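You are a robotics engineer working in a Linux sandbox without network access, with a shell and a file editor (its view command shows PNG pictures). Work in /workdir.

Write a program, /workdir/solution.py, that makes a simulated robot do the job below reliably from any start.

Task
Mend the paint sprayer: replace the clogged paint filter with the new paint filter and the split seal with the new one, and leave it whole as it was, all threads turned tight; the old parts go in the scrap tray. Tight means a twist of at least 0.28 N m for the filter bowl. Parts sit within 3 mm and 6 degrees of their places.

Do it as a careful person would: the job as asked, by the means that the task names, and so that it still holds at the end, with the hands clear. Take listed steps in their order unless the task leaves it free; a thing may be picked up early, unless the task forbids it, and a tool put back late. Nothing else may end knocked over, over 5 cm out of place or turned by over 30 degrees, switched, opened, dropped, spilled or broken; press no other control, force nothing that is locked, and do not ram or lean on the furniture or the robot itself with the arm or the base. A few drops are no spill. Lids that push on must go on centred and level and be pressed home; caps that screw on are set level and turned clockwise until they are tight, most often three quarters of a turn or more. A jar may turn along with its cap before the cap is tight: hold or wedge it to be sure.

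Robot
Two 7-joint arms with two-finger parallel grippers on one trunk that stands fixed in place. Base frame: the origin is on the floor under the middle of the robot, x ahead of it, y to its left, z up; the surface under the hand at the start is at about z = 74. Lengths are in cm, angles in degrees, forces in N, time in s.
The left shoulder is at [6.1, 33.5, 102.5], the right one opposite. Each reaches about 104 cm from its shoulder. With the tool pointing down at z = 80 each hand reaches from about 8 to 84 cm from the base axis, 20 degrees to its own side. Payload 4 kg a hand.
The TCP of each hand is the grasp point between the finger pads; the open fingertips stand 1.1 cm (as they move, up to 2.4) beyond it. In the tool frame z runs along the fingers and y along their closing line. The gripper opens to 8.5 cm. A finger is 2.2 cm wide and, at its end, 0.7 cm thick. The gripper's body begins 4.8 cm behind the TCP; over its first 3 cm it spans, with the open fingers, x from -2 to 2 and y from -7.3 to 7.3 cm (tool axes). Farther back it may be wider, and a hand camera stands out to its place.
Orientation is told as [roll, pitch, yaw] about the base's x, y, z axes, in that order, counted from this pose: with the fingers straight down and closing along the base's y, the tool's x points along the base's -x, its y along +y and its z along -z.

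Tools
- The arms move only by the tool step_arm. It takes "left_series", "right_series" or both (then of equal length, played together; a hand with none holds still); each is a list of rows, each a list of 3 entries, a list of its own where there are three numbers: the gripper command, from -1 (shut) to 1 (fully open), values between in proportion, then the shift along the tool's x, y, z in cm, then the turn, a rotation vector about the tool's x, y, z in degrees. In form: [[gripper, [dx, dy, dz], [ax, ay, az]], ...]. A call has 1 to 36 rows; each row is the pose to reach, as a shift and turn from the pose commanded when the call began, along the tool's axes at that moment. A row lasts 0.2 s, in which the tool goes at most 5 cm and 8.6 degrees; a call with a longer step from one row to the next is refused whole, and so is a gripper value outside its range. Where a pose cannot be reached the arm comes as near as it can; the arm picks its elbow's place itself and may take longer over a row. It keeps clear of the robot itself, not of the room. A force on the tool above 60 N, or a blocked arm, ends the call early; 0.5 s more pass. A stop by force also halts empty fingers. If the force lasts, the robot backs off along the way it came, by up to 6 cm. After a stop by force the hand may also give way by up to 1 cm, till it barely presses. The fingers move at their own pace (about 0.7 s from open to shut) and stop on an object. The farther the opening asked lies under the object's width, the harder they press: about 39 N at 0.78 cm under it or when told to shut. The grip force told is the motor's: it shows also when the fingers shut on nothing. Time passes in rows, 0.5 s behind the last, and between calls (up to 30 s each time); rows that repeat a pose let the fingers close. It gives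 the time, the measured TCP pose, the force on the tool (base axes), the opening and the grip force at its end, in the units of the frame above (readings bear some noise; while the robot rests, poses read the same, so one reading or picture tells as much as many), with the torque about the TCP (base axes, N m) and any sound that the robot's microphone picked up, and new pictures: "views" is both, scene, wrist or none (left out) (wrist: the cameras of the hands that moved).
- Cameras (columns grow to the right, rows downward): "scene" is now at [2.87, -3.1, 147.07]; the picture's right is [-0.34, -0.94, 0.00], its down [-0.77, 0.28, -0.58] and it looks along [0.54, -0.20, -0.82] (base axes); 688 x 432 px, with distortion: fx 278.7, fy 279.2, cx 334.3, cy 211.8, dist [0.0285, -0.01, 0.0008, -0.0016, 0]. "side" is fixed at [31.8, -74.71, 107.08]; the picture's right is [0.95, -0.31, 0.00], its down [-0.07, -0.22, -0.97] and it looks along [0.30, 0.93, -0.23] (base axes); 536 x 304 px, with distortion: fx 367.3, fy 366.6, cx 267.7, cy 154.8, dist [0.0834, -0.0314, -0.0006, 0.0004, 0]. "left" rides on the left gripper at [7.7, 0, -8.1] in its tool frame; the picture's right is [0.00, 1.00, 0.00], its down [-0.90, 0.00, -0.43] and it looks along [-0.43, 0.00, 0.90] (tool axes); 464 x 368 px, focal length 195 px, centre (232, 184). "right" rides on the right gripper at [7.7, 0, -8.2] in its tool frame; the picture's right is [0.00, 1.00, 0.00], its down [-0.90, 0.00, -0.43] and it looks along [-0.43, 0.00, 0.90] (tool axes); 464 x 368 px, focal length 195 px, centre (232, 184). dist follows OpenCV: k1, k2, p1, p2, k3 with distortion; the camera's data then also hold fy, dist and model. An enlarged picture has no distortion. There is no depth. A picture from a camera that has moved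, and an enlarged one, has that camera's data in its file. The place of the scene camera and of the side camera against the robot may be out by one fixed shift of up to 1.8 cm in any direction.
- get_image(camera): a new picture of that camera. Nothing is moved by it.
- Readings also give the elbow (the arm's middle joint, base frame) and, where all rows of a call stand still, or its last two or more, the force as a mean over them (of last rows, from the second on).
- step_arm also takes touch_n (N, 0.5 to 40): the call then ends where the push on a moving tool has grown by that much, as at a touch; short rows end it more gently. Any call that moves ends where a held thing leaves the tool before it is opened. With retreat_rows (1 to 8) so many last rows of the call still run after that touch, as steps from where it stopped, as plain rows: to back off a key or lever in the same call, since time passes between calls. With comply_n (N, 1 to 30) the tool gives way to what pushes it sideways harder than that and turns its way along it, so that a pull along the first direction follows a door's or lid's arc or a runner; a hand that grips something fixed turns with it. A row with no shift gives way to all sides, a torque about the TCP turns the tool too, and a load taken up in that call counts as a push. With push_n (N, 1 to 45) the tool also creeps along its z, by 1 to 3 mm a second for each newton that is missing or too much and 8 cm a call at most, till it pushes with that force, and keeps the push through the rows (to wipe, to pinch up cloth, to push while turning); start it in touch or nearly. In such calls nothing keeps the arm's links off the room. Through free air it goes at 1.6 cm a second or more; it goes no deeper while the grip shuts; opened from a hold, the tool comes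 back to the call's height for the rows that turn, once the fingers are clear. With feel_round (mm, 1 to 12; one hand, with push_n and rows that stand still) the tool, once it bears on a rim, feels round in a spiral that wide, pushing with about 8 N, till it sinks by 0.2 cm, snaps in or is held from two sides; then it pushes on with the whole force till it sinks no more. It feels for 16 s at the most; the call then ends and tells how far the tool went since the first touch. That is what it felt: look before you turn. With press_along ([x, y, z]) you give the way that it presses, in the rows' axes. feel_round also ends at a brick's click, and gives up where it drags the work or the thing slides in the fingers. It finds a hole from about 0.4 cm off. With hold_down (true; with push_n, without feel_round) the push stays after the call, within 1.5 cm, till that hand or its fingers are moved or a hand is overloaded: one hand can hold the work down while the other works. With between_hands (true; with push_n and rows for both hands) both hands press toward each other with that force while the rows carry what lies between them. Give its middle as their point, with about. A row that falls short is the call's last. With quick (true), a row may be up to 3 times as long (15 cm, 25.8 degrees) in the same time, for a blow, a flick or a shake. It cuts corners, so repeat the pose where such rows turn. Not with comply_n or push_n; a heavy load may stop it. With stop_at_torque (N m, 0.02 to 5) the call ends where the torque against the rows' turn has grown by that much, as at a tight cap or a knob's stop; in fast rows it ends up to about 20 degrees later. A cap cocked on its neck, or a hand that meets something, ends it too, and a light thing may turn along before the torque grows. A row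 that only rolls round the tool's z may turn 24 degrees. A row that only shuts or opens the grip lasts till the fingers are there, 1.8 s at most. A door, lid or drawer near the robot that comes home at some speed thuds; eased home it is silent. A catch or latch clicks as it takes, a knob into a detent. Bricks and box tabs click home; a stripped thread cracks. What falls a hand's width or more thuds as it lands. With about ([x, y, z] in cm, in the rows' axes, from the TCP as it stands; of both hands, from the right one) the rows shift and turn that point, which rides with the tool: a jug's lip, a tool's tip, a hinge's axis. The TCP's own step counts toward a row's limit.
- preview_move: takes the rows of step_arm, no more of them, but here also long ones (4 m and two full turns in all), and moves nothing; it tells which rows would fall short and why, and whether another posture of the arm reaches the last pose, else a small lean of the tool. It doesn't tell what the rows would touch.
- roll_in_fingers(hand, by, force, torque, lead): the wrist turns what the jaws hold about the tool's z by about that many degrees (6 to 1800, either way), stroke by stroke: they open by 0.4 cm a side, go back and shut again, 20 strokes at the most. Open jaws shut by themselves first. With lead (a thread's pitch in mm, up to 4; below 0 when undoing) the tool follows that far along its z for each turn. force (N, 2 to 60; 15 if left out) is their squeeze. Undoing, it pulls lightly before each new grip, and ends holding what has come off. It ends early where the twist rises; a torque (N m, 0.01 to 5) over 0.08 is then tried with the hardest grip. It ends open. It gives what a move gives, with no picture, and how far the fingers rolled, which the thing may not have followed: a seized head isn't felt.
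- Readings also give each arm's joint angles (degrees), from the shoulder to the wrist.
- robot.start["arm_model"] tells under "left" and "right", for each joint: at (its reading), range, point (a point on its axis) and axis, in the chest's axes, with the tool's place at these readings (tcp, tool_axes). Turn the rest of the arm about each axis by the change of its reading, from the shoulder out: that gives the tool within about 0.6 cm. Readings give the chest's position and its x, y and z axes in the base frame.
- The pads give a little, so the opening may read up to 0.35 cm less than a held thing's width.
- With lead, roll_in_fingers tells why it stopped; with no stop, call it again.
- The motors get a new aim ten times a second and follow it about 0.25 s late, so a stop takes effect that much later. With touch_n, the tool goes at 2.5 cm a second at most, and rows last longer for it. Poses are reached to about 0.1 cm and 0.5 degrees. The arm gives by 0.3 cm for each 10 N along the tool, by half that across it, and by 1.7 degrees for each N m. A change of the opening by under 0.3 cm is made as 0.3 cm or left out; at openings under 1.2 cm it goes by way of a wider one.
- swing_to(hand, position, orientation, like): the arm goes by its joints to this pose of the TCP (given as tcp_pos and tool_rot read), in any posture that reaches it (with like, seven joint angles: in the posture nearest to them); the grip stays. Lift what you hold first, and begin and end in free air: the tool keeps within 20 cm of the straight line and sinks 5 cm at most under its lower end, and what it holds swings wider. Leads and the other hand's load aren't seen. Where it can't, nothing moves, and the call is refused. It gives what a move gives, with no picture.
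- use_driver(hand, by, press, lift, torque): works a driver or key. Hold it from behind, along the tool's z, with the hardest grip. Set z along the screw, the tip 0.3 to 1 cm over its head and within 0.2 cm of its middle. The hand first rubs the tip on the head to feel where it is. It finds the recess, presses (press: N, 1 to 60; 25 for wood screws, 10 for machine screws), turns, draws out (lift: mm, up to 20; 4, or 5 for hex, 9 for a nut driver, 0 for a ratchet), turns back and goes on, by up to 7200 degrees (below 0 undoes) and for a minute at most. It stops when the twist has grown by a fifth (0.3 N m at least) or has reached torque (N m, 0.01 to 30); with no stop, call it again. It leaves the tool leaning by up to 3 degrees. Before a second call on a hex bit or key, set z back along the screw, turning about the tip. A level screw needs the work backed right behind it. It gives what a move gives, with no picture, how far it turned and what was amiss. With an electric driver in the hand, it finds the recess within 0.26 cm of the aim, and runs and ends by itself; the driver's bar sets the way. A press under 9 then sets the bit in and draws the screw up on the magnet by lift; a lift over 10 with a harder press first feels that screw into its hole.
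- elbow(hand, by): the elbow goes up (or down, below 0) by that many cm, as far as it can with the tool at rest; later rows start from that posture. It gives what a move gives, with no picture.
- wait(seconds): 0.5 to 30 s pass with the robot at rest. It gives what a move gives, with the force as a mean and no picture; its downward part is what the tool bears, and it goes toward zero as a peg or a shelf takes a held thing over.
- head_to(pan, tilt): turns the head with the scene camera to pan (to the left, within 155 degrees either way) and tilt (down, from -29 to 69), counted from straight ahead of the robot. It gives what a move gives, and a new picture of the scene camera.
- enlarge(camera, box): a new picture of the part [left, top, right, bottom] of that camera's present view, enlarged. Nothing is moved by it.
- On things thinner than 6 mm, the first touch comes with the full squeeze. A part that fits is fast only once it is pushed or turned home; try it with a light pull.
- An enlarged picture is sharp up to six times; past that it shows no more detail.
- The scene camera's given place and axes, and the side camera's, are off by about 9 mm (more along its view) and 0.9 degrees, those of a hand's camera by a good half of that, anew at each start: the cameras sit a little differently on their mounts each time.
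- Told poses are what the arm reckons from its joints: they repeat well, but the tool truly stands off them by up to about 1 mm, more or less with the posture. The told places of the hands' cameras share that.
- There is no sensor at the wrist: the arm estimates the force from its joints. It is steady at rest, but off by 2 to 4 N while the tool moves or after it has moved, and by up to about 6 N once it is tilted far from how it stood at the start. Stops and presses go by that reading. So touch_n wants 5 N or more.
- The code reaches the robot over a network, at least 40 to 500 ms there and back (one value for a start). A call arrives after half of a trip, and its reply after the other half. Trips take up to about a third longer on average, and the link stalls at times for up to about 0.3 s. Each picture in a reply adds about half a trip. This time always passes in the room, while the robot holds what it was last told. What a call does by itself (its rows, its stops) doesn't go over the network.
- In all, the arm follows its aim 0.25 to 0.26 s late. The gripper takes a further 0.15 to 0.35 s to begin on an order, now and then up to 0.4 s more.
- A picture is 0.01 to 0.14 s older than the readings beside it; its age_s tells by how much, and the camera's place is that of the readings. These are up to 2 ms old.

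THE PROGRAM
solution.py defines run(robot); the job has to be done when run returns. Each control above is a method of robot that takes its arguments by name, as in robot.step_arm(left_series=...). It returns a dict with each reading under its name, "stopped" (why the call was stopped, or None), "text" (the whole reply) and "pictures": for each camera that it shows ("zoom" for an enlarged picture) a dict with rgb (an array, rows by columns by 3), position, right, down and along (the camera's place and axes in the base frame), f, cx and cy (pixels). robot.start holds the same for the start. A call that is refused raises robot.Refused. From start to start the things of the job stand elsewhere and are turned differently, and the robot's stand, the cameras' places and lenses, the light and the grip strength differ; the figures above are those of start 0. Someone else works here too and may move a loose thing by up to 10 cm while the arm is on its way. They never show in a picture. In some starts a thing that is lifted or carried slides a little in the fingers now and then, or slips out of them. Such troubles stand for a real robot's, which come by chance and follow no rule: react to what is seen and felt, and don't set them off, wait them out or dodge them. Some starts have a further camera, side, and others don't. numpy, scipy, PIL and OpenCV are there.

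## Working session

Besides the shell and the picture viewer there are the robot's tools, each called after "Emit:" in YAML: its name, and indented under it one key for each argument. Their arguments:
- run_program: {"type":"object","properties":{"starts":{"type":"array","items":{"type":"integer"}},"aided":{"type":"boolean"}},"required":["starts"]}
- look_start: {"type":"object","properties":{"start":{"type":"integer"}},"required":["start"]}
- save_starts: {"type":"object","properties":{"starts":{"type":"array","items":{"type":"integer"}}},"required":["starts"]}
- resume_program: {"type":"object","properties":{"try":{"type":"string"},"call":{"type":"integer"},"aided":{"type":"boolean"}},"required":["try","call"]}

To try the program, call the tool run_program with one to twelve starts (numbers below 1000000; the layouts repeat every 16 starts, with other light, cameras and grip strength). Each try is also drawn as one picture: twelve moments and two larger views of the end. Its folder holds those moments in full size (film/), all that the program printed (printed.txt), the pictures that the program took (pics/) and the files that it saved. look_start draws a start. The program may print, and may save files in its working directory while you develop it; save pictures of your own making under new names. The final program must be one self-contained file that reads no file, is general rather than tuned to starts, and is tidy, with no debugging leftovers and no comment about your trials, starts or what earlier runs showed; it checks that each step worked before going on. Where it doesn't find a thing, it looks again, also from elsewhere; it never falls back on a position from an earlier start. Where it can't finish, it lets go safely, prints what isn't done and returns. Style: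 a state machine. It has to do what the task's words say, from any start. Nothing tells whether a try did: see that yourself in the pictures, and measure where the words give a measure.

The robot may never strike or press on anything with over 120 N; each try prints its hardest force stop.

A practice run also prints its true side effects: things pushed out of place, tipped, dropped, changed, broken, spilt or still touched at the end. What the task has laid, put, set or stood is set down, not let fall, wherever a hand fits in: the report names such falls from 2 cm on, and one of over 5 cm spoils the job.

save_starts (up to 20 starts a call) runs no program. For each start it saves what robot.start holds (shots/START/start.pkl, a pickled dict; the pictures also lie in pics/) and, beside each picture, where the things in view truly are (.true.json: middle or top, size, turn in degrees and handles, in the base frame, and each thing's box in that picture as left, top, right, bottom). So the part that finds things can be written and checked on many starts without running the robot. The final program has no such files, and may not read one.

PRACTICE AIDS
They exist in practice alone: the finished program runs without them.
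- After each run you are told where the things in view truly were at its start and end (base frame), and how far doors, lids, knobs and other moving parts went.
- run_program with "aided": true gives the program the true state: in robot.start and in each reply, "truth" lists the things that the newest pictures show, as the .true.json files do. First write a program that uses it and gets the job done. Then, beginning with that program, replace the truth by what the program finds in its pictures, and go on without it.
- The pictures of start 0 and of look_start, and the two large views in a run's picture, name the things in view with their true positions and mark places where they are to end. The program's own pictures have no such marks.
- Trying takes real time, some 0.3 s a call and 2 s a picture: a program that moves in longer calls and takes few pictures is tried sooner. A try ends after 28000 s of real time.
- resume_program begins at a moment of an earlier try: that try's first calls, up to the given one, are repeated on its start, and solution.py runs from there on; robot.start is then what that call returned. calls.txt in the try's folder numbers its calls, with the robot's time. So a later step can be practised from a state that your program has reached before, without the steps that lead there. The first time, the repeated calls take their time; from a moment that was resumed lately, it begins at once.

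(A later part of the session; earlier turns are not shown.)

```bash
cd /workdir; cat src/50_find.py src/52_find2.py
```

```text
# ---------------------------------------------------------------- spotting the parts

def level_map(view, image, centre, half, step):
    """The image laid out on the level of centre, with the place of each cell and whether it shows."""
    ticks = np.arange(-half, half + step / 2, step)
    places = centre + np.stack(np.meshgrid(ticks, ticks, [0.0], indexing="ij"), -1)[:, :, 0]
    pixels = view.project(places)
    return sample(image, pixels), places, view.inside(pixels)


def spot_shape(view, layer, near, half, step, zones, headings=(0,)):
    """The (place, heading)s within half of near at which a level shape stands out, the best first.

    zones(x, y) gives the shape piece by piece: a mask of its inside, then masks of what lies beside it."""
    image, places, shown = level_map(view, view.layer(layer), near, half + 3, step)
    ticks = np.arange(-28, 29) * step
    grid = np.stack(np.meshgrid(ticks, ticks, [0.0], indexing="ij"), -1)[:, :, 0]

    def mean_over(mask):
        return cv2.filter2D(image, -1, (mask / mask.sum()).astype(np.float32))

    scores = []
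    for heading in headings:
        local = grid @ turn(UP * heading)
        steps = [mean_over(inside) - np.max([mean_over(mask) for mask in beside], axis=0)
                 for inside, *beside in zones(local[..., 0], local[..., 1])]
        scores.append(np.sort(steps, axis=0)[1:5].mean(0) * shown)
    score, best = np.max(scores, axis=0), np.array(headings)[np.argmax(scores, axis=0)]
    peak = (score >= cv2.dilate(score, np.ones((21, 21)))) & (score > LEAST_CONTRAST[layer])
    order = np.argsort(-score[peak])[:4]
    return list(zip(places[peak][order], best[peak][order]))


def ring_zones(x, y):
    radius, sector = np.hypot(x, y), np.floor(np.arctan2(y, x) / np.pi * 4) % 8
    return [[(radius > low) & (radius < high) & (sector == k) for low, high in ((1.55, 2.0), (0.6, 1.2), (2.35, 2.8))]
            for k in range(8)]


def bore_zones(x, y):
    radius, sector = np.hypot(x, y), np.floor(np.arctan2(y, x) / np.pi * 4) % 8
    return [[(radius > FILTER_BORE + 0.1) & (radius < FILTER_RADIUS - 0.1) & (sector == k), radius < FILTER_BORE - 0.15]
            for k in range(8)]


def bar_zones(length, width):
    def zones(x, y):
        along, across = np.abs(x) - length / 2, np.abs(y) - width / 2
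        core, third = (along < -0.2) & (across < -0.2), np.floor(3 * x / length + 1.5)
        sides = [[core & (third == k), (third == k) & (across > 0.5) & (across < 1.2) & (y * side > 0)]
                 for k in range(3) for side in (1, -1)]
        return sides + [[core & (third == k), (across < -0.2) & (along > 0.6) & (along < 1.4) & (x * (k - 1) > 0)]
                        for k in (0, 2)]
    return zones


def spot_rings(view, name, near, half):
    """Guesses for a seal that lies level, its middle at the height of near."""
    spots = spot_shape(view, PART_LAYERS[name], near + UP * SEAL_THICKNESS / 2, half, 0.16, ring_zones)
    return [seal_at(name, at_height(place, near[2])) for place, _ in spots]


def spot_new_filter(view):
    """Guesses for the new filter, standing or lying, from the blue patches of its caps."""
    patches = [patch for patch in view.patches("blue")[:5]
               if len(patch) > 0.25 * view.scale_at(view.on_level(patch[0], BENCH_Z)) ** 2]
    guesses = []
    for patch in patches:
        middle = cv2.minEnclosingCircle(cv2.convexHull(patch.astype(np.float32))[:, 0])[0]
        top = view.on_level(middle, BENCH_Z + FILTER_LENGTH)
        guesses.append(filter_at("new filter", top - UP * (FILTER_LENGTH - FILTER_CAP) / 2))
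    for one, other in itertools.combinations(patches, 2):
        a, b = (view.on_level(patch.mean(0), BENCH_Z + FILTER_RADIUS + 0.3) for patch in (one, other))
        if abs(flat_distance(a, b) - (FILTER_LENGTH - FILTER_CAP)) < 1.2:
            guesses.append(filter_at("new filter", at_height((a + b) / 2, BENCH_Z + FILTER_RADIUS), b - a))
    return guesses


def spot_standing_bowl(view, near, half):
    """Guesses for the bowl standing on the level of near: from its round cap, and upside down from its mouth."""
    return [bowl_at(find_disc(view, near + UP * BOWL_LENGTH, rims, half, 0.25)[0] - UP * BOWL_LENGTH / 2, axis)
            for rims, axis in ((CAP_RIMS[:2], UP), (MOUTH_RIMS, -UP))]


def spot_lying_bowl(view, near, half):
    """Guesses for the bowl lying on the bench, from its pale tube."""
    spots = spot_shape(view, "pale", at_height(near, BENCH_Z + BOWL_LYING), half, 0.25,
                       bar_zones(BOWL_LENGTH - CAP_LENGTH, 2 * TUBE_RADIUS), range(0, 180, 12))
    return [max((bowl_at(place + shift * way, way) for shift in np.arange(-2.4, 4.0, 0.3)),
                key=lambda bowl: shading_of(view, bowl))
            for place, heading in spots for way in (turn(UP * heading)[:, 0], -turn(UP * heading)[:, 0])]


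def spot_leaning_bowl(view, near, half):
    """Guesses for the bowl with one end on the bench, from its outline at each lean."""
    grid, found = level_grid(half, 0.5), []
    for lean in np.radians(np.arange(15, 180, 15)):
        height = BENCH_Z + BOWL_LYING * np.sin(lean) + BOWL_LENGTH / 2 * abs(np.cos(lean))
        for out in rim(np.zeros(3), UP, 1.0, int(24 * np.sin(lean)))[1]:
            bowl = bowl_at(at_height(near, height), out * np.sin(lean) + UP * np.cos(lean))
            shifts = grid[(np.abs(unit(view.pose.p - bowl.centre - grid) @ bowl.axis) < 0.82)
                          & (cap_contrast(view, bowl, (0.9,), (3.4, 4.5, 5.6, 6.7), grid) > 0.3)]
            if len(shifts):
                scores = match_edge(view, flank_edge(view.pose.p - shifts.mean(0), bowl), shifts, 0.15)
                found.append((scores.max(), bowl.placed(bowl.centre + shifts[scores.argmax()], bowl.axis)))
    return [fit_part([view], bowl, flank_edge, [1.0, 1.0, 0.3, 10.0, 10.0], (0.9, 0.6))[0]
            for _, bowl in sorted(found, key=lambda entry: -entry[0])[:10]]


def spot_part(view, name, near, half):
    """Guesses for a part that has come to rest on the bench within half of near."""
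    if name == "new filter":
        return spot_new_filter(view)
    if name == "old filter":
        spots = spot_shape(view, "pale", at_height(near, BENCH_Z + 1.5), half, 0.25,
                           bar_zones(FILTER_LENGTH, 2 * FILTER_RADIUS), range(0, 180, 12))
        tops = spot_shape(view, "pale", at_height(near, BENCH_Z + FILTER_LENGTH), half, 0.12, bore_zones)
        return ([filter_at(name, place, turn(UP * heading)[:, 0]) for place, heading in spots]
                + [filter_at(name, top - UP * FILTER_LENGTH / 2) for top, _ in tops[:2]])
    if name == "bowl":
        return [bowl for spot in (spot_standing_bowl, spot_lying_bowl, spot_leaning_bowl)
                for bowl in spot(view, at_height(near, BENCH_Z), half)]
    return spot_rings(view, name, at_height(near, BENCH_Z + 0.6), half)


# ---------------------------------------------------------------- measuring the parts

def ring_edge(eye, seal):
    return cylinder_edge(eye, seal.centre, seal.axis, SEAL_RADIUS, SEAL_OUTLINE, side_count=1)


def caps_edge(eye, part):
    """The edges of the new filter's two coloured caps."""
    parts = []
    for end in (1, -1):
        axis = end * part.axis
        inner = part.end(end) - axis * FILTER_CAP
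        radius = FILTER_RADIUS if (eye - inner) @ axis > 0 else MESH_RADIUS
        points, tangents, out, _ = circle_edge(inner, axis, radius, 48)
        parts.append((points, tangents, 0.2 * out - axis, np.sum(unit(eye - points) * out, 1) > 0.1))
        points, tangents, out, shown = cylinder_edge(eye, part.end(end) - axis * (FILTER_CAP + FILTER_BEVEL) / 2, axis,
                                                     FILTER_RADIUS, FILTER_CAP - FILTER_BEVEL, 48, 5)
        parts.append((points, tangents, out, shown & ((points - part.end(end)) @ axis > 0.02 - FILTER_CAP)))
    return join_edges(parts)


def rod_edge(eye, part):
    """The outline of the old filter."""
    return cylinder_edge(eye, part.centre, part.axis, FILTER_RADIUS - 0.02, FILTER_LENGTH - FILTER_BEVEL, 40, 24)


def bowl_edge(eye, bowl, rims):
    """These rims of the bowl, as an eye above its cap sees them."""
    parts = []
    for radius, depth in rims:
        points, tangents, out, _ = circle_edge(bowl.end(1) - depth * bowl.axis, bowl.axis, radius, 60)
        sight = unit(eye - points)
        rise, facing = sight @ bowl.axis, np.sum(sight * out, 1)
        if depth < 1.0:
            shown = (depth == 0) | (facing + rise > 0.1)
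        else:
            shown = (facing > 0.03) & (radius + facing / rise * (depth - 1.8) > CAP_RADIUS - 0.05)
        parts.append((points, tangents, out, shown))
    return join_edges(parts)


def flank_edge(eye, bowl):
    """The edges of the bowl as an eye at its side sees them."""
    parts = []
    for radius, start, end in BOWL_STEPS:
        middle = bowl.end(1) - bowl.axis * (start + end) / 2
        parts.append(side_edges(eye, middle, bowl.axis, radius, end - start, int(3 * (end - start))))
        for sign in (1, -1) if radius > TUBE_RADIUS else ():
            points, tangents, out, _ = circle_edge(middle + sign * bowl.axis * (end - start) / 2, bowl.axis, radius, 40)
            parts.append((points, tangents, out + sign * bowl.axis, np.sum(unit(eye - points) * out, 1) > 0.2))
    return join_edges(parts)


def whole_edge(eye, bowl):
    """The edges of the bowl that an eye sees, on whichever side it is."""
    steps = [Cylinder("bowl", bowl.end(1) - bowl.axis * (start + end) / 2, bowl.axis, radius, end - start)
             for radius, start, end in BOWL_STEPS]
    rims = CAP_RIMS + COLLAR_RIMS + tuple((radius, BOWL_LENGTH) for radius, _ in MOUTH_RIMS)
    points, tangents, out, shown = join_edges(
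        [side_edges(eye, step.centre, step.axis, step.radius, step.length, int(3 * step.length)) for step in steps]
        + [circle_edge(bowl.end(1) - depth * bowl.axis, bowl.axis, radius, 40) for radius, depth in set(rims)])
    cores = [Cylinder("bowl", step.centre, step.axis, step.radius - 0.1, step.length - 0.1) for step in steps]
    return points, tangents, out, shown & in_sight(eye, points, cores)


def measure_swing(view, load):
    """The bowl in the tool's frame, swung down as far as the picture shows."""
    def match(swung):
        points, tangents, out, shown = whole_edge(view.pose.p, swung.carried(view.tool))
        return match_edge(view, (points, tangents, out, shown & view.sees(points)), level_grid(0.2, 0.2), 0.12).max()

    return max((swung for swung in swings(load, range(-120, 121, 3))
                if (swung.centre - load.centre) @ view.tool.R[2] < 0.3), key=match)


def outline_for(part):
    return {"new filter": caps_edge, "old filter": rod_edge, "bowl": flank_edge}.get(part.name, ring_edge)


def measure_bowl(view, bowl, half, rise, tilt):
    """The bowl fitted near a guess, and the share of its rims that show.

    Its top is sought within half to the sides and rise in height; tilt is how far its axis may stray."""
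    frame = frame_about(bowl.axis)

    def bowl_of(x):
        axis = turn(frame[:, :2] @ x[3:]) @ bowl.axis
        return bowl_at(x[:3] - axis * BOWL_LENGTH / 2, axis)

    def cap_of(x, _=None):
        return bowl_edge(view.pose.p, bowl_of(x), CAP_RIMS)

    def whole_of(x, _=None):
        return bowl_edge(view.pose.p, bowl_of(x), CAP_RIMS + COLLAR_RIMS)

    numbers, spread = np.array([*bowl.end(1), 0, 0]), [half, half, rise, tilt, tilt]
    points, tangents, out, shown = cap_of(numbers)
    shifts = level_grid(half + rise, 0.08) @ frame.T
    numbers[:3] += shifts[match_edge(view, (points, tangents, out, shown & view.sees(points)), shifts, 0.06).argmax()]
    numbers, _ = fit_edges([view], "colour", cap_of, numbers, spread, (0.15, 0.1, 0.06))
    if tilt >= 1:
        leans = [np.array([*numbers[:3], *lean[:2]]) for lean in level_grid(tilt, 1.0)]
        numbers = max(leans, key=lambda x: match_edge(view, whole_of(x), np.zeros((1, 3)), 0.08)[0])
    numbers, shares = fit_edges([view], "colour", whole_of, numbers, spread, (0.12, 0.06))
    return bowl_of(numbers), shares[0]


def cap_contrast(view, bowl, cap_depths, tube_depths, shifts):
    """From the side, how much darker the cap is than the tube, with the bowl moved by each of the shifts."""
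    top, out = bowl.end(1), rim(bowl.centre, bowl.axis, 1.0, 36)[1]
    out = out[np.argsort(out @ (top - view.pose.p))[:9]]
    bands = ([top - depth * bowl.axis + radius * out for depth in depths]
             for radius, depths in ((CAP_RADIUS, cap_depths), (TUBE_RADIUS, tube_depths)))
    cap, tube = (sample(view.layer("dark"), view.project(shifts[:, None, None] + band)) for band in bands)
    return 1.5 * np.median(cap.min(1) - tube.max(1) - tube.std(1), axis=1)


def shading_of(view, bowl):
    """How well the shades suit the bowl: a dark cap on a pale tube, an even face, or a pale rim round its mouth."""
    def shades(end, *radii):
        points = np.concatenate([rim(bowl.end(end), bowl.axis, radius, 16)[0] for radius in radii])
        return sample(view.layer("dark"), view.project(points))[view.sees(points)]

    if bowl.axis[2] < -0.999:
        inside, edge = shades(-1, 0.8, 1.4), shades(-1, 2.42)
        return np.median(inside) - np.percentile(edge, 75) if len(inside) and len(edge) else 0
    if angle_between(view.pose.p - bowl.end(1), bowl.axis) >= 50:
        return cap_contrast(view, bowl, (0.6, 1.0, 1.4), np.arange(2.5, 7.1, 0.5), np.zeros((1, 3)))[0]
    face = shades(1, 0.6, 1.2, 1.8)
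    return 1 - 2 * np.ptp(np.percentile(face, (10, 90))) if len(face) else 0


def cracks_of(view, seal):
    """How clearly the three pale cracks of the old seal show; one of them may be hidden."""
    face = rim(seal.end(1), seal.axis, SEAL_RADIUS - 0.25, 120)[0]
    shade = sample(view.layer("pale"), view.project(face))
    ridge = shade - np.maximum(np.roll(shade, 4), np.roll(shade, -4))
    ridge = np.max([np.roll(ridge, k) for k in (-1, 0, 1)], axis=0)
    return np.sort(ridge.reshape(3, -1), axis=0)[1].max()


def fit_part(views, part, edge_of, spread, reaches):
    """A part fitted near a guess, and the share of its edges that show.

    spread is for its place (x, y, z), its lean and its swing to the side."""
    lean = unit(np.cross(UP, part.axis + [1e-6, 0, 0]))
    pivots = np.column_stack([lean, np.cross(part.axis, lean)])

    def part_of(x):
        return part.placed(x[:3], turn(pivots @ x[3:]) @ part.axis)

    numbers, shares = fit_edges(views, PART_LAYERS[part.name], lambda x, view: edge_of(view.pose.p, part_of(x)),
                                [*part.centre, 0, 0], spread, reaches)
    return part_of(numbers), shares.mean()


def measure_part(view, part, loose):
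    """The part as it shows near a guess, and the share of its edges that show.

    Unless loose, the guess's height and lean are trusted."""
    upright = part.axis[2] > 0.5
    if part.name == "bowl" and part.axis[2] < -0.999:
        mouth, score = find_disc(view, part.end(-1), MOUTH_RIMS, 0.6, 0.06)
        return part.placed(mouth - UP * BOWL_LENGTH / 2, -UP), score
    if part.name == "bowl" and angle_between(view.pose.p - part.end(1), part.axis) < 60:
        fits = [measure_bowl(view, part, 0.7, 0.1, 0.01)]
        fits += [measure_bowl(view, part.placed(part.centre + UP * rise, part.axis), 0.4, 0.25, 6.0)
                 for rise in ((-0.8, -0.4, 0.0, 0.4) if loose else ())]
        return max(fits, key=lambda fit: fit[1])
    edge_of = outline_for(part)
    if part.name == "bowl" and loose:
        part, _ = fit_part([view], part, edge_of, [1.0, 1.0, 0.05, 0.4, 10.0], (1.2, 0.8))
    reaches = (0.6, 0.3, 0.15, 0.08, 0.05)
    fits = [fit_part([view], part, edge_of, [0.6, 0.6, rise, lean, lean if upright else 8.0], reaches)
            for rise, lean in ([(0.6, 8.0), (0.6, 0.4)] if loose else [(0.05, 0.4)])]
    if part.name == "old filter" and upright:
        top, score = find_disc(view, part.end(1), ((FILTER_RADIUS, 0), (FILTER_BORE, 0)), 0.6, 0.06)
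        if score > 0.6:
            return part.placed(top - part.axis * FILTER_LENGTH / 2, part.axis), score
    return max(fits, key=lambda fit: fit[1])


# ---------------------------------------------------------------- the cameras and the fixtures

def solve_mount(views, marks, centre):
    """The camera's mount and the ring's middle, from the pixels at which the views show it."""
    def misses(x):
        for view in views:
            view.remount(x[:6])
        off = [(view.project(x[6:]) - mark) / view.scale_at(x[6:]) / 0.05 for view, mark in zip(views, marks)]
        return np.concatenate(off + [x[:6] / MOUNT_SPREAD, (x[6:] - centre) / [3.0, 3.0, 0.2]])

    fit = least_squares(misses, np.concatenate([np.zeros(6), centre]))
    return fit.x[:6], fit.x[6:], np.abs(misses(fit.x)[:2 * len(views)]).max() * 0.05


def refine_mount(views, mount, centre):
    """The same from the ring's whole outline."""
    def model(x, view):
        view.remount(x[:6])
        return ring_edge(view.pose.p, seal_at("new seal", x[6:]))

    numbers, _ = fit_edges(views, "orange", model, np.concatenate([mount, centre]),
                           np.concatenate([MOUNT_SPREAD, [1.0, 1.0, 0.1]]), (0.2, 0.1, 0.05))
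    return numbers[:6], numbers[6:]


def spot_gearboxes(view):
    """The middles and headings of the green patches that have the gearbox's size, the best first."""
    found, chosen = [], []
    for patch in itertools.chain(*(view.patches("green", cooling) for cooling in (0.0, 0.06, 0.12, -0.06))):
        middle, long, short, heading = footprint(view, patch, BENCH_Z + 10.5)
        filled = len(patch) / max(cv2.contourArea(cv2.convexHull(patch.astype(np.float32))), 1)
        if 7.0 < short and long < 19.0 and filled > 0.6 and np.hypot(*middle[:2]) < FARTHEST:
            found.append((abs(short - 9.5) + 6 * max(1 - filled, 0), middle, heading))
    for _, middle, heading in sorted(found, key=lambda entry: entry[0]):
        if all(flat_distance(middle, other) > 5.0 for other, _ in chosen):
            chosen.append((middle, heading))
    return chosen


def fit_level_box(view, layer, pose, corners, rounding, reaches):
    """A level box's pose fitted near a guess, and the share of its outline that the picture bears out."""
    def pose_of(x):
        return level_pose([x[0], x[1], pose.p[2]], x[2])

    def edge_of(x, _):
        return box_edge(view.pose.p, Box("", pose_of(x), *corners), rounding)

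    guess = [*pose.p[:2], heading_of(pose.R[:, 0])]
    numbers, shares = fit_edges([view], layer, edge_of, guess, [3.0, 3.0, 15.0], reaches)
    return pose_of(numbers), shares[0]


def find_disc(view, near, rims, half, step=0.12):
    """The middle of some level rims (radius, depth), sought within half of near, and how well they show."""
    edge = join_edges([circle_edge(near - UP * depth, UP, radius, 40) for radius, depth in rims])
    shifts = level_grid(half, step)
    scores = match_edge(view, edge, shifts, 0.6 * step)
    return near + shifts[scores.argmax()], scores.max()


def find_sprayer(view):
    """The pose of the sprayer, with its bowl on, from a view from above; or None."""
    corners = np.array(SPRAYER_BOXES["gearbox"])
    for middle, heading in spot_gearboxes(view)[:2]:
        found = []
        for quarter in range(4):
            R = turn(UP * (heading + 90 * quarter))
            guess = Pose(at_height(middle - R @ corners.mean(0), BENCH_Z), R)
            pose, share = fit_level_box(view, "green", guess, corners, GEARBOX_ROUNDING, (1.5, 0.7, 0.3))
            top, score = find_disc(view, pose.p + UP * (BOWL_HOME + BOWL_LENGTH), CAP_RIMS[:2], 1.2)
            found.append((score * (share > 0.4), pose, top))
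        _, pose, top = max(found, key=lambda entry: entry[0])
        bowl, share = measure_bowl(view, bowl_at(top - UP * BOWL_LENGTH / 2), 0.2, 0.1, 0.01)
        log('bowl share',round(share,2),bowl.end(1))
        if share > 0.58:
            swing = heading_of(pose.to_world(corners.mean(0)) - bowl.centre) - heading_of(corners.mean(0))
            return level_pose(at_height(bowl.centre, BENCH_Z), swing)
    return None


def find_block(view, ring):
    """The pose of the block on whose peg the ring lies, or None."""
    top = np.array([(x, y, BLOCK_BOX[1][2]) for x in np.arange(3.0, 8.6, 0.5) for y in (-2.3, -1.9, 1.9, 2.3)])
    poses = [level_pose(at_height(ring, BENCH_Z), heading) for heading in range(0, 360, 4)]
    pixels = view.project(np.array([pose.to_world(top) for pose in poses]))
    brightness = np.where(view.inside(pixels), sample(view.layer("colour")[..., 1], pixels), 0).mean(1)
    pose, share = fit_level_box(view, "colour", poses[brightness.argmax()], BLOCK_BOX, 0.05, (0.5, 0.2))
    return pose if share > 0.45 and flat_distance(pose.p, ring) < 0.8 else None


def spot_tray(view):
    """A rough pose of the red tray, or None."""
    for patch in view.patches("red")[:3]:
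        middle, long, short, heading = footprint(view, patch, BENCH_Z + TRAY_HEIGHT - 0.7)
        if 8.0 < short and 11.0 < long < 20.0:
            return level_pose(at_height(middle, BENCH_Z), heading)
    return None


def find_tray(view):
    guess = spot_tray(view)
    if guess is None:
        return None
    pose, share = fit_level_box(view, "red", guess, TRAY_BOX, 0.2, (1.5, 0.7, 0.3))
    return pose if share > 0.55 else None


def neck_edge(eye, foot, covered):
    """The rims of the neck; covered leaves out those under the seal."""
    parts = [circle_edge(foot + UP * height, UP, radius, 48) for radius, height in NECK_TOP_RIMS]
    for radius, height in () if covered else NECK_SIDE_RIMS:
        points, tangents, out, _ = circle_edge(foot + UP * height, UP, radius, 48)
        parts.append((points, tangents, out, out @ unit(at_height(eye - foot, 0)) > 0.1))
    return join_edges(parts)


def measure_neck(view, foot, covered, half=0.5):
    """The foot of the open neck, sought level within half of a guess, and how much of it shows."""
    points, tangents, out, shown = neck_edge(view.pose.p, foot, covered)
    shown = shown & view.sees(points)
    if shown.sum() < 40:
        return foot, 0.0
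    shifts = level_grid(half, 0.04)
    foot = foot + shifts[match_edge(view, (points, tangents, out, shown), shifts, 0.03).argmax()]
    numbers, shares = fit_edges([view], "colour", lambda x, _: neck_edge(view.pose.p, foot + [*x, 0], covered),
                                [0, 0], [0.1, 0.1], (0.06, 0.04))
    return foot + [*numbers, 0], shares[0]


def plain_room(view, centre, half, solids):
    """Places on the bench round centre, and how far plain bench shows round each.

    The bench's colour is taken from beside the solids that stand on it."""
    step = 0.4
    image, places, shown = level_map(view, view.layer("colour"), at_height(centre, BENCH_Z), half, step)
    shown &= view.sees(places)
    apart = np.min([solid.distance(places) for solid in solids], axis=0)
    sure = shown & (apart > 1.5) & (apart < 6.0)
    sure[sure] = in_sight(view.pose.p, places[sure], solids)
    if sure.sum() < 100:
        return places, np.zeros(shown.shape)
    light = image.mean(2)
    tint = image - light[..., None]
    grain = np.hypot(*np.gradient(cv2.GaussianBlur(light, (0, 0), 0.8)))
    plain = (shown & (np.linalg.norm(tint - np.median(tint[sure], axis=0), axis=2) < 0.1)
             & (np.abs(light - np.median(light[sure]) - 0.05) < 0.4) & (grain < 0.05))
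    plain = cv2.medianBlur(np.pad(plain, 2).astype(np.uint8), 3)
    room = cv2.distanceTransform(plain, cv2.DIST_L2, 5)[2:-2, 2:-2] * step
    _, patches = cv2.connectedComponents((room > 0.7).astype(np.uint8))
    return places, room * np.isin(patches, np.flatnonzero(np.bincount(patches[sure]) > 20))
```

```bash
cd /workdir; cat build.sh mres.sh rep.py devlib.py devplan.py ed.py dev_drop.py x_small.py x_bowl3.py dev_log.py
```

```text
#!/bin/bash
cd /workdir; cat src/*.py dev_log.py dev_job.py "$@" > solution.py; python -m pyflakes solution.py 2>/dev/null | head; python -c "import ast;ast.parse(open('solution.py').read())"; date
#!/bin/bash
# mres.sh "RUN:CALL[:state] ..." [extra files]: a build that can resume at any of these moments
cd /workdir; python - "$1" > /tmp/resume.py <<'PY'
import sys,glob,re
out=[]
for a in sys.argv[1].split():
    run,call,*st=a.split(':'); f=sorted(glob.glob(f'runs/{run}/snap_{call}_*.pkl'))[0]
    state=st[0] if st else f.split(f'snap_{call}_')[1][:-4]
    t=[float(m[1]) for l in open(f'runs/{run}/log.txt') for m in [re.match(r'\[\s*%s\s+([\d.]+)'%call,l)] if m][0]
    out.append((t,open(f,'rb').read(),state,int(call))); print('#',f,state,t,file=sys.stderr)
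print('RESUMES=%r'%out)
print('''_run0=run
def run(robot):
    global RESUME
    RESUME=min(RESUMES,key=lambda r:abs(r[0]-robot.start['time']))[1:]
    _run0(robot)
''')
PY
./build.sh /tmp/resume.py "${@:2}"
import sys,glob,re
for d in sorted(glob.glob(f'/workdir/runs/{sys.argv[1]}_start*'),key=lambda d:int(d.split('start')[-1])):
    print('==',d.split('/')[-1]); last=None
    for l in open(d+'/log.txt'):
        if re.search(sys.argv[2] if len(sys.argv)>2 else r'DROPPED|PRINT|Traceback|Error|STATE bring_out',l) and 'dev drop' not in l or 'LOCATED' in l and ('False' in l or last and last in l):
            print('  ',l.rstrip()[:190]); m=re.search(r'DROPPED ([a-z ]+) \d',l); last=m[1] if m else None if 'LOCATED' in l else last
import pickle, json, glob, os, sys, time
from PIL import Image
for _f in sorted(glob.glob('/workdir/src/*.py')): exec(compile(open(_f).read(),_f,'exec'))
np.set_printoptions(precision=2,suppress=True,linewidth=170)
def draw(img,v,P,col=(0,255,0),s=1):
    for u in v.project(P):
        if np.all(np.abs(u)<5000): cv2.circle(img,(int(round(((u[0]+.5)*s-.5)*16)),int(round(((u[1]+.5)*s-.5)*16))),10,col,-1,cv2.LINE_AA,4)
def big(v,s): return cv2.resize(v.rgb,None,fx=s,fy=s,interpolation=cv2.INTER_CUBIC)
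def show(ims,cols,name='/tmp/m.png'):
    h=max(i.shape[0] for i in ims); w=max(i.shape[1] for i in ims)
    W=np.zeros((h*((len(ims)+cols-1)//cols),w*cols,3),np.uint8)
    for k,i in enumerate(ims): W[(k//cols)*h:(k//cols)*h+i.shape[0],(k%cols)*w:(k%cols)*w+i.shape[1]]=i
    cv2.imwrite(name,W[...,::-1])
def wirebox(img,v,b,col=(255,255,0),s=1):
    C=b.pose.to_world(np.array(list(itertools.product(*zip(-b.half,b.half)))))
    if (v.pose.to_local(C)[:,2]<1).any(): return
    U=(v.project(C)+.5)*s-.5
    for i in range(8):
        for k in (1,2,4):
            if not i&k: cv2.line(img,tuple(np.round(U[i]).astype(int).tolist()),tuple(np.round(U[i|k]).astype(int).tolist()),col,1,cv2.LINE_AA)
def load(path):
    j=json.load(open(path+'.json')); j['rgb']=np.array(Image.open(path+'.png').convert('RGB'))
    for k in ('position','right','down','along'): j[k]=np.array(j[k])
    return j
def truth_of(i):
    seen={}
    for f in glob.glob(f'/workdir/shots/{i}/pics/*.true.json'):
        for t in json.load(open(f))['things']:
            if 'centre' in t: seen[t['name']]=t
    return seen

def views_of_run(d, tag=None):
    """Views of a run, rebuilt with their mounts."""
    js=[(f[:-5],json.load(open(f))) for f in sorted(glob.glob(d+'/pics/*.json')) if 'true' not in f and 'scene' not in f and 'side' not in f]
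    out=[]; k=0
    for l in open(d+'/views.jsonl'):
        r=json.loads(l)
        while k<len(js) and not (np.allclose(js[k][1]['position'],r['pos'],atol=.02) and abs(js[k][1]['f']-r['f'])<.2 and not js[k][0].endswith(('000_left','000_right'))): k+=1
        if k==len(js): break
        name=js[k][0]; k+=1
        if tag and tag not in r['tag']: continue
        v=View(load(name),np.array(r['mount'])); v.tool=Pose(*r['tool']); v.hand=hand_boxes(v.tool,r['opening']); v.blockers=list(v.hand); v.r=r; v.name=name; v.truth=r['truth']
        out.append(v)
    return out
def crop(img,u,half):
    x,y=int(u[0]),int(u[1]); p=cv2.copyMakeBorder(img,half,half,half,half,0); return p[max(y,0):max(y,0)+2*half,max(x,0):max(x,0)+2*half]
def small(im,s): return cv2.resize(im,None,fx=s,fy=s,interpolation=cv2.INTER_AREA)
RUNS=['runs/016_start4']+sorted(glob.glob('runs/017_start*'),key=lambda d:int(d.split('start')[1]))
log=print
_tr=lambda n:None
def vw(r,m):
    v=View(r['pic'],m); v.tool=Pose(r['p'],Rotation.from_euler('xyz',r['rot'],degrees=True).as_matrix()@FINGERS_DOWN); v.hand=hand_boxes(v.tool,r['w']); v.blockers=list(v.hand); return v

def _live(o,memo):
    if isinstance(o,dict) and '__cls' in o:
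        if id(o) not in memo:
            x=memo[id(o)]=object.__new__(globals()[o['__cls']]); x.__dict__.update({k:_live(v,memo) for k,v in o.items() if k!='__cls'})
        return memo[id(o)]
    if isinstance(o,dict): return {k:_live(v,memo) for k,v in o.items()}
    if isinstance(o,(list,tuple)): return type(o)(_live(v,memo) for v in o)
    return o
def snap(f):
    job=object.__new__(Job); job.__dict__.update(_live(pickle.load(open(f,'rb')),{})); return job
Planner.finger_room,Planner.spin_step=FINGER_ROOM,15
Bench.snags=()
from devlib import *
def F(g): return None if g is None else (g[0].side,'slant',round(np.degrees(np.arctan2(g[1].axis[0],-g[1].axis[2]))),np.round(g[1].centre,2).tolist(),np.round(split_attitude(g[2].R)[0]).tolist(),round(split_attitude(g[2].R)[1]))
def fake_places(job,name=None,all_round=True):
    b=job.bench; out=[]
    for x in np.arange(48,74,4.):
        for y in np.arange(-30,40,4.):
            p=np.array([x,y,74.]); room=min(min(s.distance(p+UP*h) for h in (.5,5)) for s in b.solids(['bench']))
            if room>4.5 and b.outside(p)<10: out.append((15+0.15*np.linalg.norm(p-b.sprayer.p)+3*max(6-room,0)+1.3*max(20-(x-b.front),0),p))
    return sorted(out,key=lambda e:e[0])[:30]
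Job.free_places=fake_places

def first(d,state,k=0):
    return sorted(glob.glob(f'runs/{d}/snap*_{state}.pkl'),key=lambda f:int(f.split('snap_')[1].split('_')[0]))[k]
def why(j,name,grips):
    b=j.bench; p=b.parts[name]; print(name,p.centre,p.axis,{k:v.centre.round(1).tolist() for k,v in b.parts.items()},'tray',b.tray.p)
    for c,*g in grips:
        res=[]
        for arm in j.arms:
          for e in ([p,p.placed(p.centre,-p.axis)] if 'filter' in name and p.axis[2]<.5 else [p]):
            load=load_for(p,*g); w=width_of(load)
            ok=[q for _,q in holding_poses(load,e,j.planner.spin_step) if arm.strain(q)+arm.strain(q.shifted(UP*HOVER))<np.inf]
            hand=np.concatenate([body_of(w),body_of(w+j.planner.finger_room)])
            for q in ok:
                pts=np.concatenate([q.to_world(hand),q.shifted(way_out(q)*2).to_world(hand)])
                res.append(min((round(float(so.distance(pts).min()),2),so.name,arm.side) for so in b.solids([name])))
        if res: print('  ',g,len(res),sorted(res)[::-1][:3])
def judge(j,p):
    b=j.bench; b.parts[p.name]=p; t0=time.time()
    T=j.rest_places(p,True); task=j.arms,p,SPARE_GRIPS[p.name.split()[-1]],T,(HOVER,HOVER)
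    g=j.planner.best_grip(*task)
    if g:
        cost,pose,t=j.planner.best_pose(g[0],g[1],T,HOVER)
        return F(g),'depth',round(g[1].end(1)@g[1].axis,1),'stand' if t.axis[2]>.5 else 'lay',t.centre,'risk',round(j.planner.risk([g[2]],body_of(width_of(g[1])+j.planner.finger_room),[p.name])),round(time.time()-t0)
    return 'NONE',[o for o in b.movable() if o!=p.name and Planner(b.without(o)).best_grip(*task)],round(time.time()-t0)
def ax(tilt,hd): return turn(UP*hd)@turn([0,tilt,0])@UP
def sub(f,a,b):
    f='/workdir/'+f; s=open(f).read(); assert s.count(a)==1,(f,a[:60],s.count(a)); open(f,'w').write(s.replace(a,b))
def between(f,a,b,new):
    """replace from the start of a up to (not including) b"""
    f='/workdir/'+f; s=open(f).read(); assert s.count(a)==1,(f,a,s.count(a)); i=s.index(a); j=len(s) if b is None else s.index(b,i+len(a)); open(f,'w').write(s[:i]+new+s[j:])

# ===== dev: lets go of parts on purpose
DROPS=[]   # (name, nth carry, fraction or None for random, lean)
STOP_AFTER_LOCATE=False
_seen=collections.Counter()
_tv=Looker.travel
def travel(self,arm,goal):
    if arm.load is not None and np.linalg.norm(goal.p-arm.pose.p)>5:
        name=arm.load.name; _seen[name]+=1
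        for n,k,frac,lean in DROPS:
            if (n,k)==(name,_seen[name]):
                rng=np.random.default_rng(int(abs(sum(DEV.robot.start['left_joint angles'])*10))+len(n))
                for other in self.arms:
                    if other is not arm: self.park(other)
                poses=self.planner.route(arm,goal)
                f=rng.uniform(0.15,0.95) if frac is None else frac
                k=max(int(f*len(poses)),1)
                if k>4: arm.go(poses[:k-4]); poses=poses[k-4:]; k=4
                poses=poses[:k+3]
                if lean:
                    arm.go(poses[:k]); w=turn(UP*rng.uniform(0,360))[0]*lean
                    arm.go(straight(arm.pose,Pose(arm.pose.p+UP*1.0,turn(w)@arm.pose.R))); poses=[arm.pose]*3; k=1
                s=arm.pose; wide=(width_of(arm.load)+0.6)/FULL_OPENING*2-1
                rows=[[arm.grip if i<k-2 else wide,s.to_local(p.p).tolist(),turn_of(s.R.T@p.R).tolist()] for i,p in enumerate(poses)]
                arm.read(arm.robot.step_arm(**{arm.side+'_series':rows+rows[-1:]*2},views='none'))
                arm.follow([arm.pose],hold=3)
                log('DROPPED',name,round(f,2),arm.load.carried(poses[min(k-1,len(poses)-1)]).centre)
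                raise Setback('dev drop')
    _tv(self,arm,goal)
Looker.travel=travel
_loc=Looker.locate
def locate(self,name):
    r=_loc(self,name); log('LOCATED',name,r,self.bench.parts[name].centre if r else '',self.bench.parts[name].axis if r else '','truth',_tr(name))
    if STOP_AFTER_LOCATE and _seen: raise SystemExit
    return r
Looker.locate=locate
_run=run
def run(robot):
    for n in ('old filter','old seal','new seal','new filter'): DROPS.append((n,1,None,0))
    _run(robot)
_run=run
_pob=Job.put_on_bowl
_once=[]
def put_on_bowl(self):
    if not _once and not DROPS: _once.append(1); DROPS.append(('bowl',_seen['bowl']+1,None,0))
    return _pob(self)
Job.put_on_bowl=put_on_bowl
def run(robot):
    if int(abs(sum(robot.start['right_joint angles'])*10))%2: DROPS.append(('bowl',1,None,0))
    _run(robot)

# ================= dev only
import builtins, json, time as _time, traceback, pickle
_T0=_time.time()
np.set_printoptions(precision=2,suppress=True,linewidth=200)
def log(*a):
    with open('log.txt','a') as f: builtins.print(f'[{DEV.n:3d} {DEV.t:6.1f} {_time.process_time():5.1f}]',*a,file=f)
def print(*a):
    log('PRINT',*a); builtins.print(*a)
class DEV:
    n=0; t=0.0; truth={}; robot=None
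class Tap:
    def __init__(s,robot): s._r=robot; s.start=robot.start; s.Refused=robot.Refused; s._truth(robot.start); DEV.robot=s
    def _truth(s,o):
        for x in o.get('truth') or []:
            if 'size' in x and 'centre' in x: DEV.truth[x['name']]=x
    def __getattr__(s,k):
        f=getattr(s._r,k)
        def g(**kw):
            DEV.n+=1
            o=f(**kw); DEV.t=o.get('time',DEV.t); s._truth(o)
            if k in('roll_in_fingers',) or (o.get('stopped') and 'as much as was asked' not in o['stopped']) or 'out of reach' in o['text'] or 'sound' in o['text'] or 'heard' in o['text']:
                log(k,{a:b for a,b in kw.items() if 'series' not in a},'->',[l for l in o['text'].split('\n') if not l.startswith(('left_','right_','chest','head','time')) and 'joints allow' not in l and 'truth' not in l[:12]][:4])
            return o
        return g
_look=Arm.look
def look(self,points=None,**k):
    v=_look(self,points,**k); v.n=DEV.n
    import sys
    tag='/'.join(sys._getframe(k).f_code.co_name for k in (3,2,1))
    with open('views.jsonl','a') as f: f.write(json.dumps(dict(n=DEV.n,tag=tag,side=self.side,mount=list(self.mount),opening=self.opening,tool=[v.tool.p.tolist(),v.tool.R.tolist()],pos=v.told.p.tolist(),f=v.focal[0],
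        load=None if self.load is None else [self.load.name,self.load.centre.tolist(),self.load.axis.tolist()],truth=DEV.truth))+'\n')
    return v
Arm.look=look
```

```bash
cd /workdir; cp -r src src_bak_062; cat dev_job.py; python rep.py 062 2>/dev/null | awk '/== 062_start13/,0' | cut -c1-200 | head -40; grep -n "step_arm" runs/062_start13/log.txt | cut -c1-330 | tail -8
```

```text
def _tr(n):
    k={'bowl':'filter bowl','new filter':'new paint filter','old filter':'clogged paint filter','old seal':'split seal'}.get(n,n); t=DEV.truth.get(k)
    return None if t is None else (t['centre'],t['tilt'])
_bg=Planner.best_grip
def best_grip(self,arms,part,*a):
    r=_bg(self,arms,part,*a)
    if r: log('GRIP',part.name,r[0].side,'slant',round(np.degrees(np.arctan2(r[1].axis[0],-r[1].axis[2]))),'centre',r[1].centre,'at',r[2].p,'lean',np.round(split_attitude(r[2].R)[0][:2]),'hd',round(split_attitude(r[2].R)[1]),'posture',np.round(r[0].posture(r[2]),1),'risk',round(self.risk([r[2]],body_of(2*r[1].radius+FINGER_ROOM),[r[1].name]),1),'part',r[3].centre,'truth',_tr(part.name))
    return r
Planner.best_grip=best_grip
_ho=Worker.hover_over
def hover_over(self,arm,*a):
    r=_ho(self,arm,*a); t=arm.load.carried(r); log('HOVER',arm.load.name,t.centre,t.axis,'lean',np.round(split_attitude(r.R)[0][:2]),'hd',round(split_attitude(r.R)[1]),'posture',np.round(arm.posture(r),1),'risk',round(self.planner.risk([r],body_of(2*arm.load.radius+FINGER_ROOM)),1),'open',arm.opening); return r
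Worker.hover_over=hover_over
_lo=Worker.lower
def lower(self,arm,*a):
    r=_lo(self,arm,*a); log('LOWER gap',round(r,2),'F',arm.force,'open',arm.opening); return r
Worker.lower=lower
def run(robot):
    try: Job(Tap(robot)).run()
    except Exception: log(traceback.format_exc()); raise

def _snap(job,state):
    if state in('decide','survey'): return
    for a in job.arms: a.robot=None
    r,job.robot=job.robot,None
    with open(f'snap_{DEV.n}_{state}.pkl','wb') as f: pickle.dump(_plain(job.__dict__),f)
    job.robot=r
    for a in job.arms: a.robot=r
def _plain(o,memo=None):
    memo={} if memo is None else memo
    if id(o) in memo: return memo[id(o)]
    if type(o).__name__ in('Pose','Box','Cylinder','Arm','Bench','Planner','View'):
        d=memo[id(o)]={'__cls':type(o).__name__}; d.update({k:({} if k=='layers' else _plain(v,memo)) for k,v in o.__dict__.items()}); return d
    if isinstance(o,dict) and type(o) is dict: return {k:_plain(v,memo) for k,v in o.items()}
    if isinstance(o,(list,tuple)): return type(o)(_plain(v,memo) for v in o)
    if isinstance(o,dict): return dict(o)
    return o
def _live(o,memo):
    if isinstance(o,dict) and '__cls' in o:
        if id(o) not in memo:
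            x=memo[id(o)]=object.__new__(globals()[o['__cls']]); x.__dict__.update({k:_live(v,memo) for k,v in o.items() if k!='__cls'})
        return memo[id(o)]
    if isinstance(o,dict): return {k:_live(v,memo) for k,v in o.items()}
    if isinstance(o,(list,tuple)): return type(o)(_live(v,memo) for v in o)
    return o
_go=Looker.travel
def travel(self,arm,goal):
    _go(self,arm,goal); m=arm.posture(arm.pose)
    if arm.joints[5]<15 or abs(m[2]-arm.roll)>35 or abs(arm.joints[4])>110: log('POSTURE',arm.side,arm.pose.p,arm.joints,np.round(m))
Looker.travel=travel
RESUME=None
def run(robot):
    try:
        if RESUME is None: job=Job(Tap(robot)); job.run()
        else:
            job=object.__new__(Job); job.__dict__.update(_live(pickle.loads(RESUME[0]),{})); job.robot=Tap(robot); DEV.n=RESUME[2]; job.tries=collections.Counter()
            for a in job.arms: a.robot=job.robot
            job.run(RESUME[1])
    except Exception: log(traceback.format_exc()); raise
== 062_start13
   [ 97  324.4  13.5] DROPPED old filter 0.44 [60.56  0.58 84.42]
   [105  344.5  20.5] LOCATED old filter True [65.83 -1.12 75.18] [0.58 0.82 0.  ] truth ([65.8, -1.2, 75.2], 90)
   [153  459.0  45.9] DROPPED old seal 0.88 [56.37 -7.15 80.5 ]
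   [161  476.9  47.5] LOCATED old seal True [55.19 -9.54 74.64] [0. 0. 1.] truth ([55.3, -9.5, 74.6], 180)
   [186  534.4  64.6] DROPPED new seal 0.88 [65.48  7.52 84.64]
   [194  550.0  67.1] LOCATED new seal True [68.96  2.7  74.24] [0. 0. 1.] truth ([69.0, 2.7, 74.2], 180)
   [251  668.8  91.9] DROPPED new filter 0.44 [68.78 -3.17 84.61]
   [275  709.9  98.8] LOCATED new filter True [ 87.06 -20.19  75.18] [-0.46 -0.89  0.  ] truth ([87.1, -20.3, 75.2], 90)
   [284  747.2 115.4] PRINT fit_filter: the right hand was stopped: stopped in row 22 (right hand): the arm was blocked (hand on something outside); the commanded pose is now the measured one
   [301  806.7 135.9] PRINT fit_filter: the right hand was stopped: stopped in row 22 (right hand): the arm was blocked (hand on something outside); the commanded pose is now the measured one
   [318  863.6 153.7] PRINT fit_filter: the right hand was stopped: stopped in row 22 (right hand): the arm was blocked (hand on something outside); the commanded pose is now the measured one
   [335  925.0 176.1] PRINT fit_filter: the right hand was stopped: stopped in row 22 (right hand): the arm was blocked (hand on something outside); the commanded pose is now the measured one
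   [352  979.6 196.4] PRINT Not done: the new filter is not fitted; the bowl is not on; the bowl is not tight.
151:[284  747.2 115.4] step_arm {'views': 'none'} -> ['stops so far: 1', 'stopped in row 22 (right hand): the arm was blocked (hand on something outside); the commanded pose is now the measured one']
173:[301  806.7 135.9] step_arm {'views': 'none'} -> ['stops so far: 2', 'stopped in row 22 (right hand): the arm was blocked (hand on something outside); the commanded pose is now the measured one']
195:[318  863.6 153.7] step_arm {'views': 'none'} -> ['stops so far: 3', 'stopped in row 22 (right hand): the arm was blocked (hand on something outside); the commanded pose is now the measured one']
217:[335  925.0 176.1] step_arm {'views': 'none'} -> ['stops so far: 4', 'stopped in row 22 (right hand): the arm was blocked (hand on something outside); the commanded pose is now the measured one']
```

```bash
cd /workdir; sed -n 143,160p runs/062_start13/log.txt | cut -c1-300; ls runs/062_start13 runs/062_start13/film | head -60; cat runs/062_start13/printed.txt | tail -5
```

```text
[277  714.2 100.0] STATE decide
[277  714.2 100.0] STATE find_part
[279  719.2 104.7] see bowl [69.61 35.16 79.41] [-0. -0.  1.] 0.98 2 truth ([69.7, 35.1, 79.4], 0)
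[281  727.1 115.2] see bowl [69.66 35.19 79.41] [-0. -0.  1.] 0.83 12 truth ([69.7, 35.1, 79.4], 0)
[281  727.1 115.2] LOCATED bowl True [69.67 35.19 79.4 ] [0. 0. 1.] truth ([69.7, 35.1, 79.4], 0)
[281  727.1 115.2] STATE decide
[281  727.1 115.2] STATE fit_filter
[281  727.1 115.3] GRIP new filter right slant -45 centre [1.63 0.   3.72] at [ 85.34 -23.56  76.66] lean [ 40. -21.] hd -117 posture [  3.7  57.2 -92.2  39.5] risk 50.3 part [ 87.06 -20.19  75.18] truth ([87.1, -20.3, 75.2], 90)
[284  747.2 115.4] step_arm {'views': 'none'} -> ['stops so far: 1', 'stopped in row 22 (right hand): the arm was blocked (hand on something outside); the commanded pose is now the measured one']
[284  747.2 115.4] PRINT fit_filter: the right hand was stopped: stopped in row 22 (right hand): the arm was blocked (hand on something outside); the commanded pose is now the measured one
[284  747.2 115.4] STATE recover
[287  754.4 115.4] STATE decide
[287  754.4 115.4] STATE find_part
[289  760.4 116.3] see new filter [ 86.93 -20.41  75.7 ] [ 0.46  0.89 -0.  ] 0.95 3 truth ([87.1, -20.3, 75.2], 90)
[290  763.6 116.6] POSTURE right [ 67.47 -14.89  97.04] [49.6, 57.4, 77.2, 61.4, -51.0, 82.2, -50.5] [10. 71. 91. 22.]
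[291  763.6 117.6] see new filter [ 86.81 -20.25  75.54] [ 0.46  0.89 -0.01] 0.91 4 truth ([87.1, -20.3, 75.2], 90)
[291  763.6 117.6] LOCATED new filter True [ 87.01 -20.25  75.18] [0.46 0.89 0.  ] truth ([87.1, -20.3, 75.2], 90)
[291  763.6 117.6] STATE decide
runs/062_start13:
calls.txt
film
film.png
log.txt
pics
printed.txt
snap_101_find_part.pkl
snap_105_look_over.pkl
snap_107_find_part.pkl
snap_111_find_part.pkl
snap_116_scrap_filter.pkl
snap_140_scrap_seal.pkl
snap_153_recover.pkl
snap_157_find_part.pkl
snap_161_look_over.pkl
snap_163_find_part.pkl
snap_167_find_part.pkl
snap_172_fit_seal.pkl
snap_186_recover.pkl
snap_190_find_part.pkl
snap_194_look_over.pkl
snap_197_find_part.pkl
snap_201_find_part.pkl
snap_206_fit_seal.pkl
snap_236_fit_filter.pkl
snap_251_recover.pkl
snap_255_find_part.pkl
snap_275_look_over.pkl
snap_277_find_part.pkl
snap_281_fit_filter.pkl
snap_284_recover.pkl
snap_287_find_part.pkl
snap_291_look_over.pkl
snap_293_find_part.pkl
snap_298_fit_filter.pkl
snap_301_recover.pkl
snap_304_find_part.pkl
snap_308_look_over.pkl
snap_310_find_part.pkl
snap_315_fit_filter.pkl
snap_318_recover.pkl
snap_321_find_part.pkl
snap_325_look_over.pkl
snap_327_find_part.pkl
snap_32_chart.pkl
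snap_332_fit_filter.pkl
snap_335_recover.pkl
snap_338_find_part.pkl
snap_342_look_over.pkl
snap_344_find_part.pkl
snap_349_give_up.pkl
snap_49_find_part.pkl
snap_54_take_off_bowl.pkl
snap_6_calibrate.pkl
snap_81_scrap_filter.pkl
snap_97_recover.pkl
solution.py
views.jsonl

fit_filter: the right hand was stopped: stopped in row 22 (right hand): the arm was blocked (hand on something outside); the commanded pose is now the measured one
fit_filter: the right hand was stopped: stopped in row 22 (right hand): the arm was blocked (hand on something outside); the commanded pose is now the measured one
fit_filter: the right hand was stopped: stopped in row 22 (right hand): the arm was blocked (hand on something outside); the commanded pose is now the measured one
fit_filter: the right hand was stopped: stopped in row 22 (right hand): the arm was blocked (hand on something outside); the commanded pose is now the measured one
Not done: the new filter is not fitted; the bowl is not on; the bowl is not tight.
```

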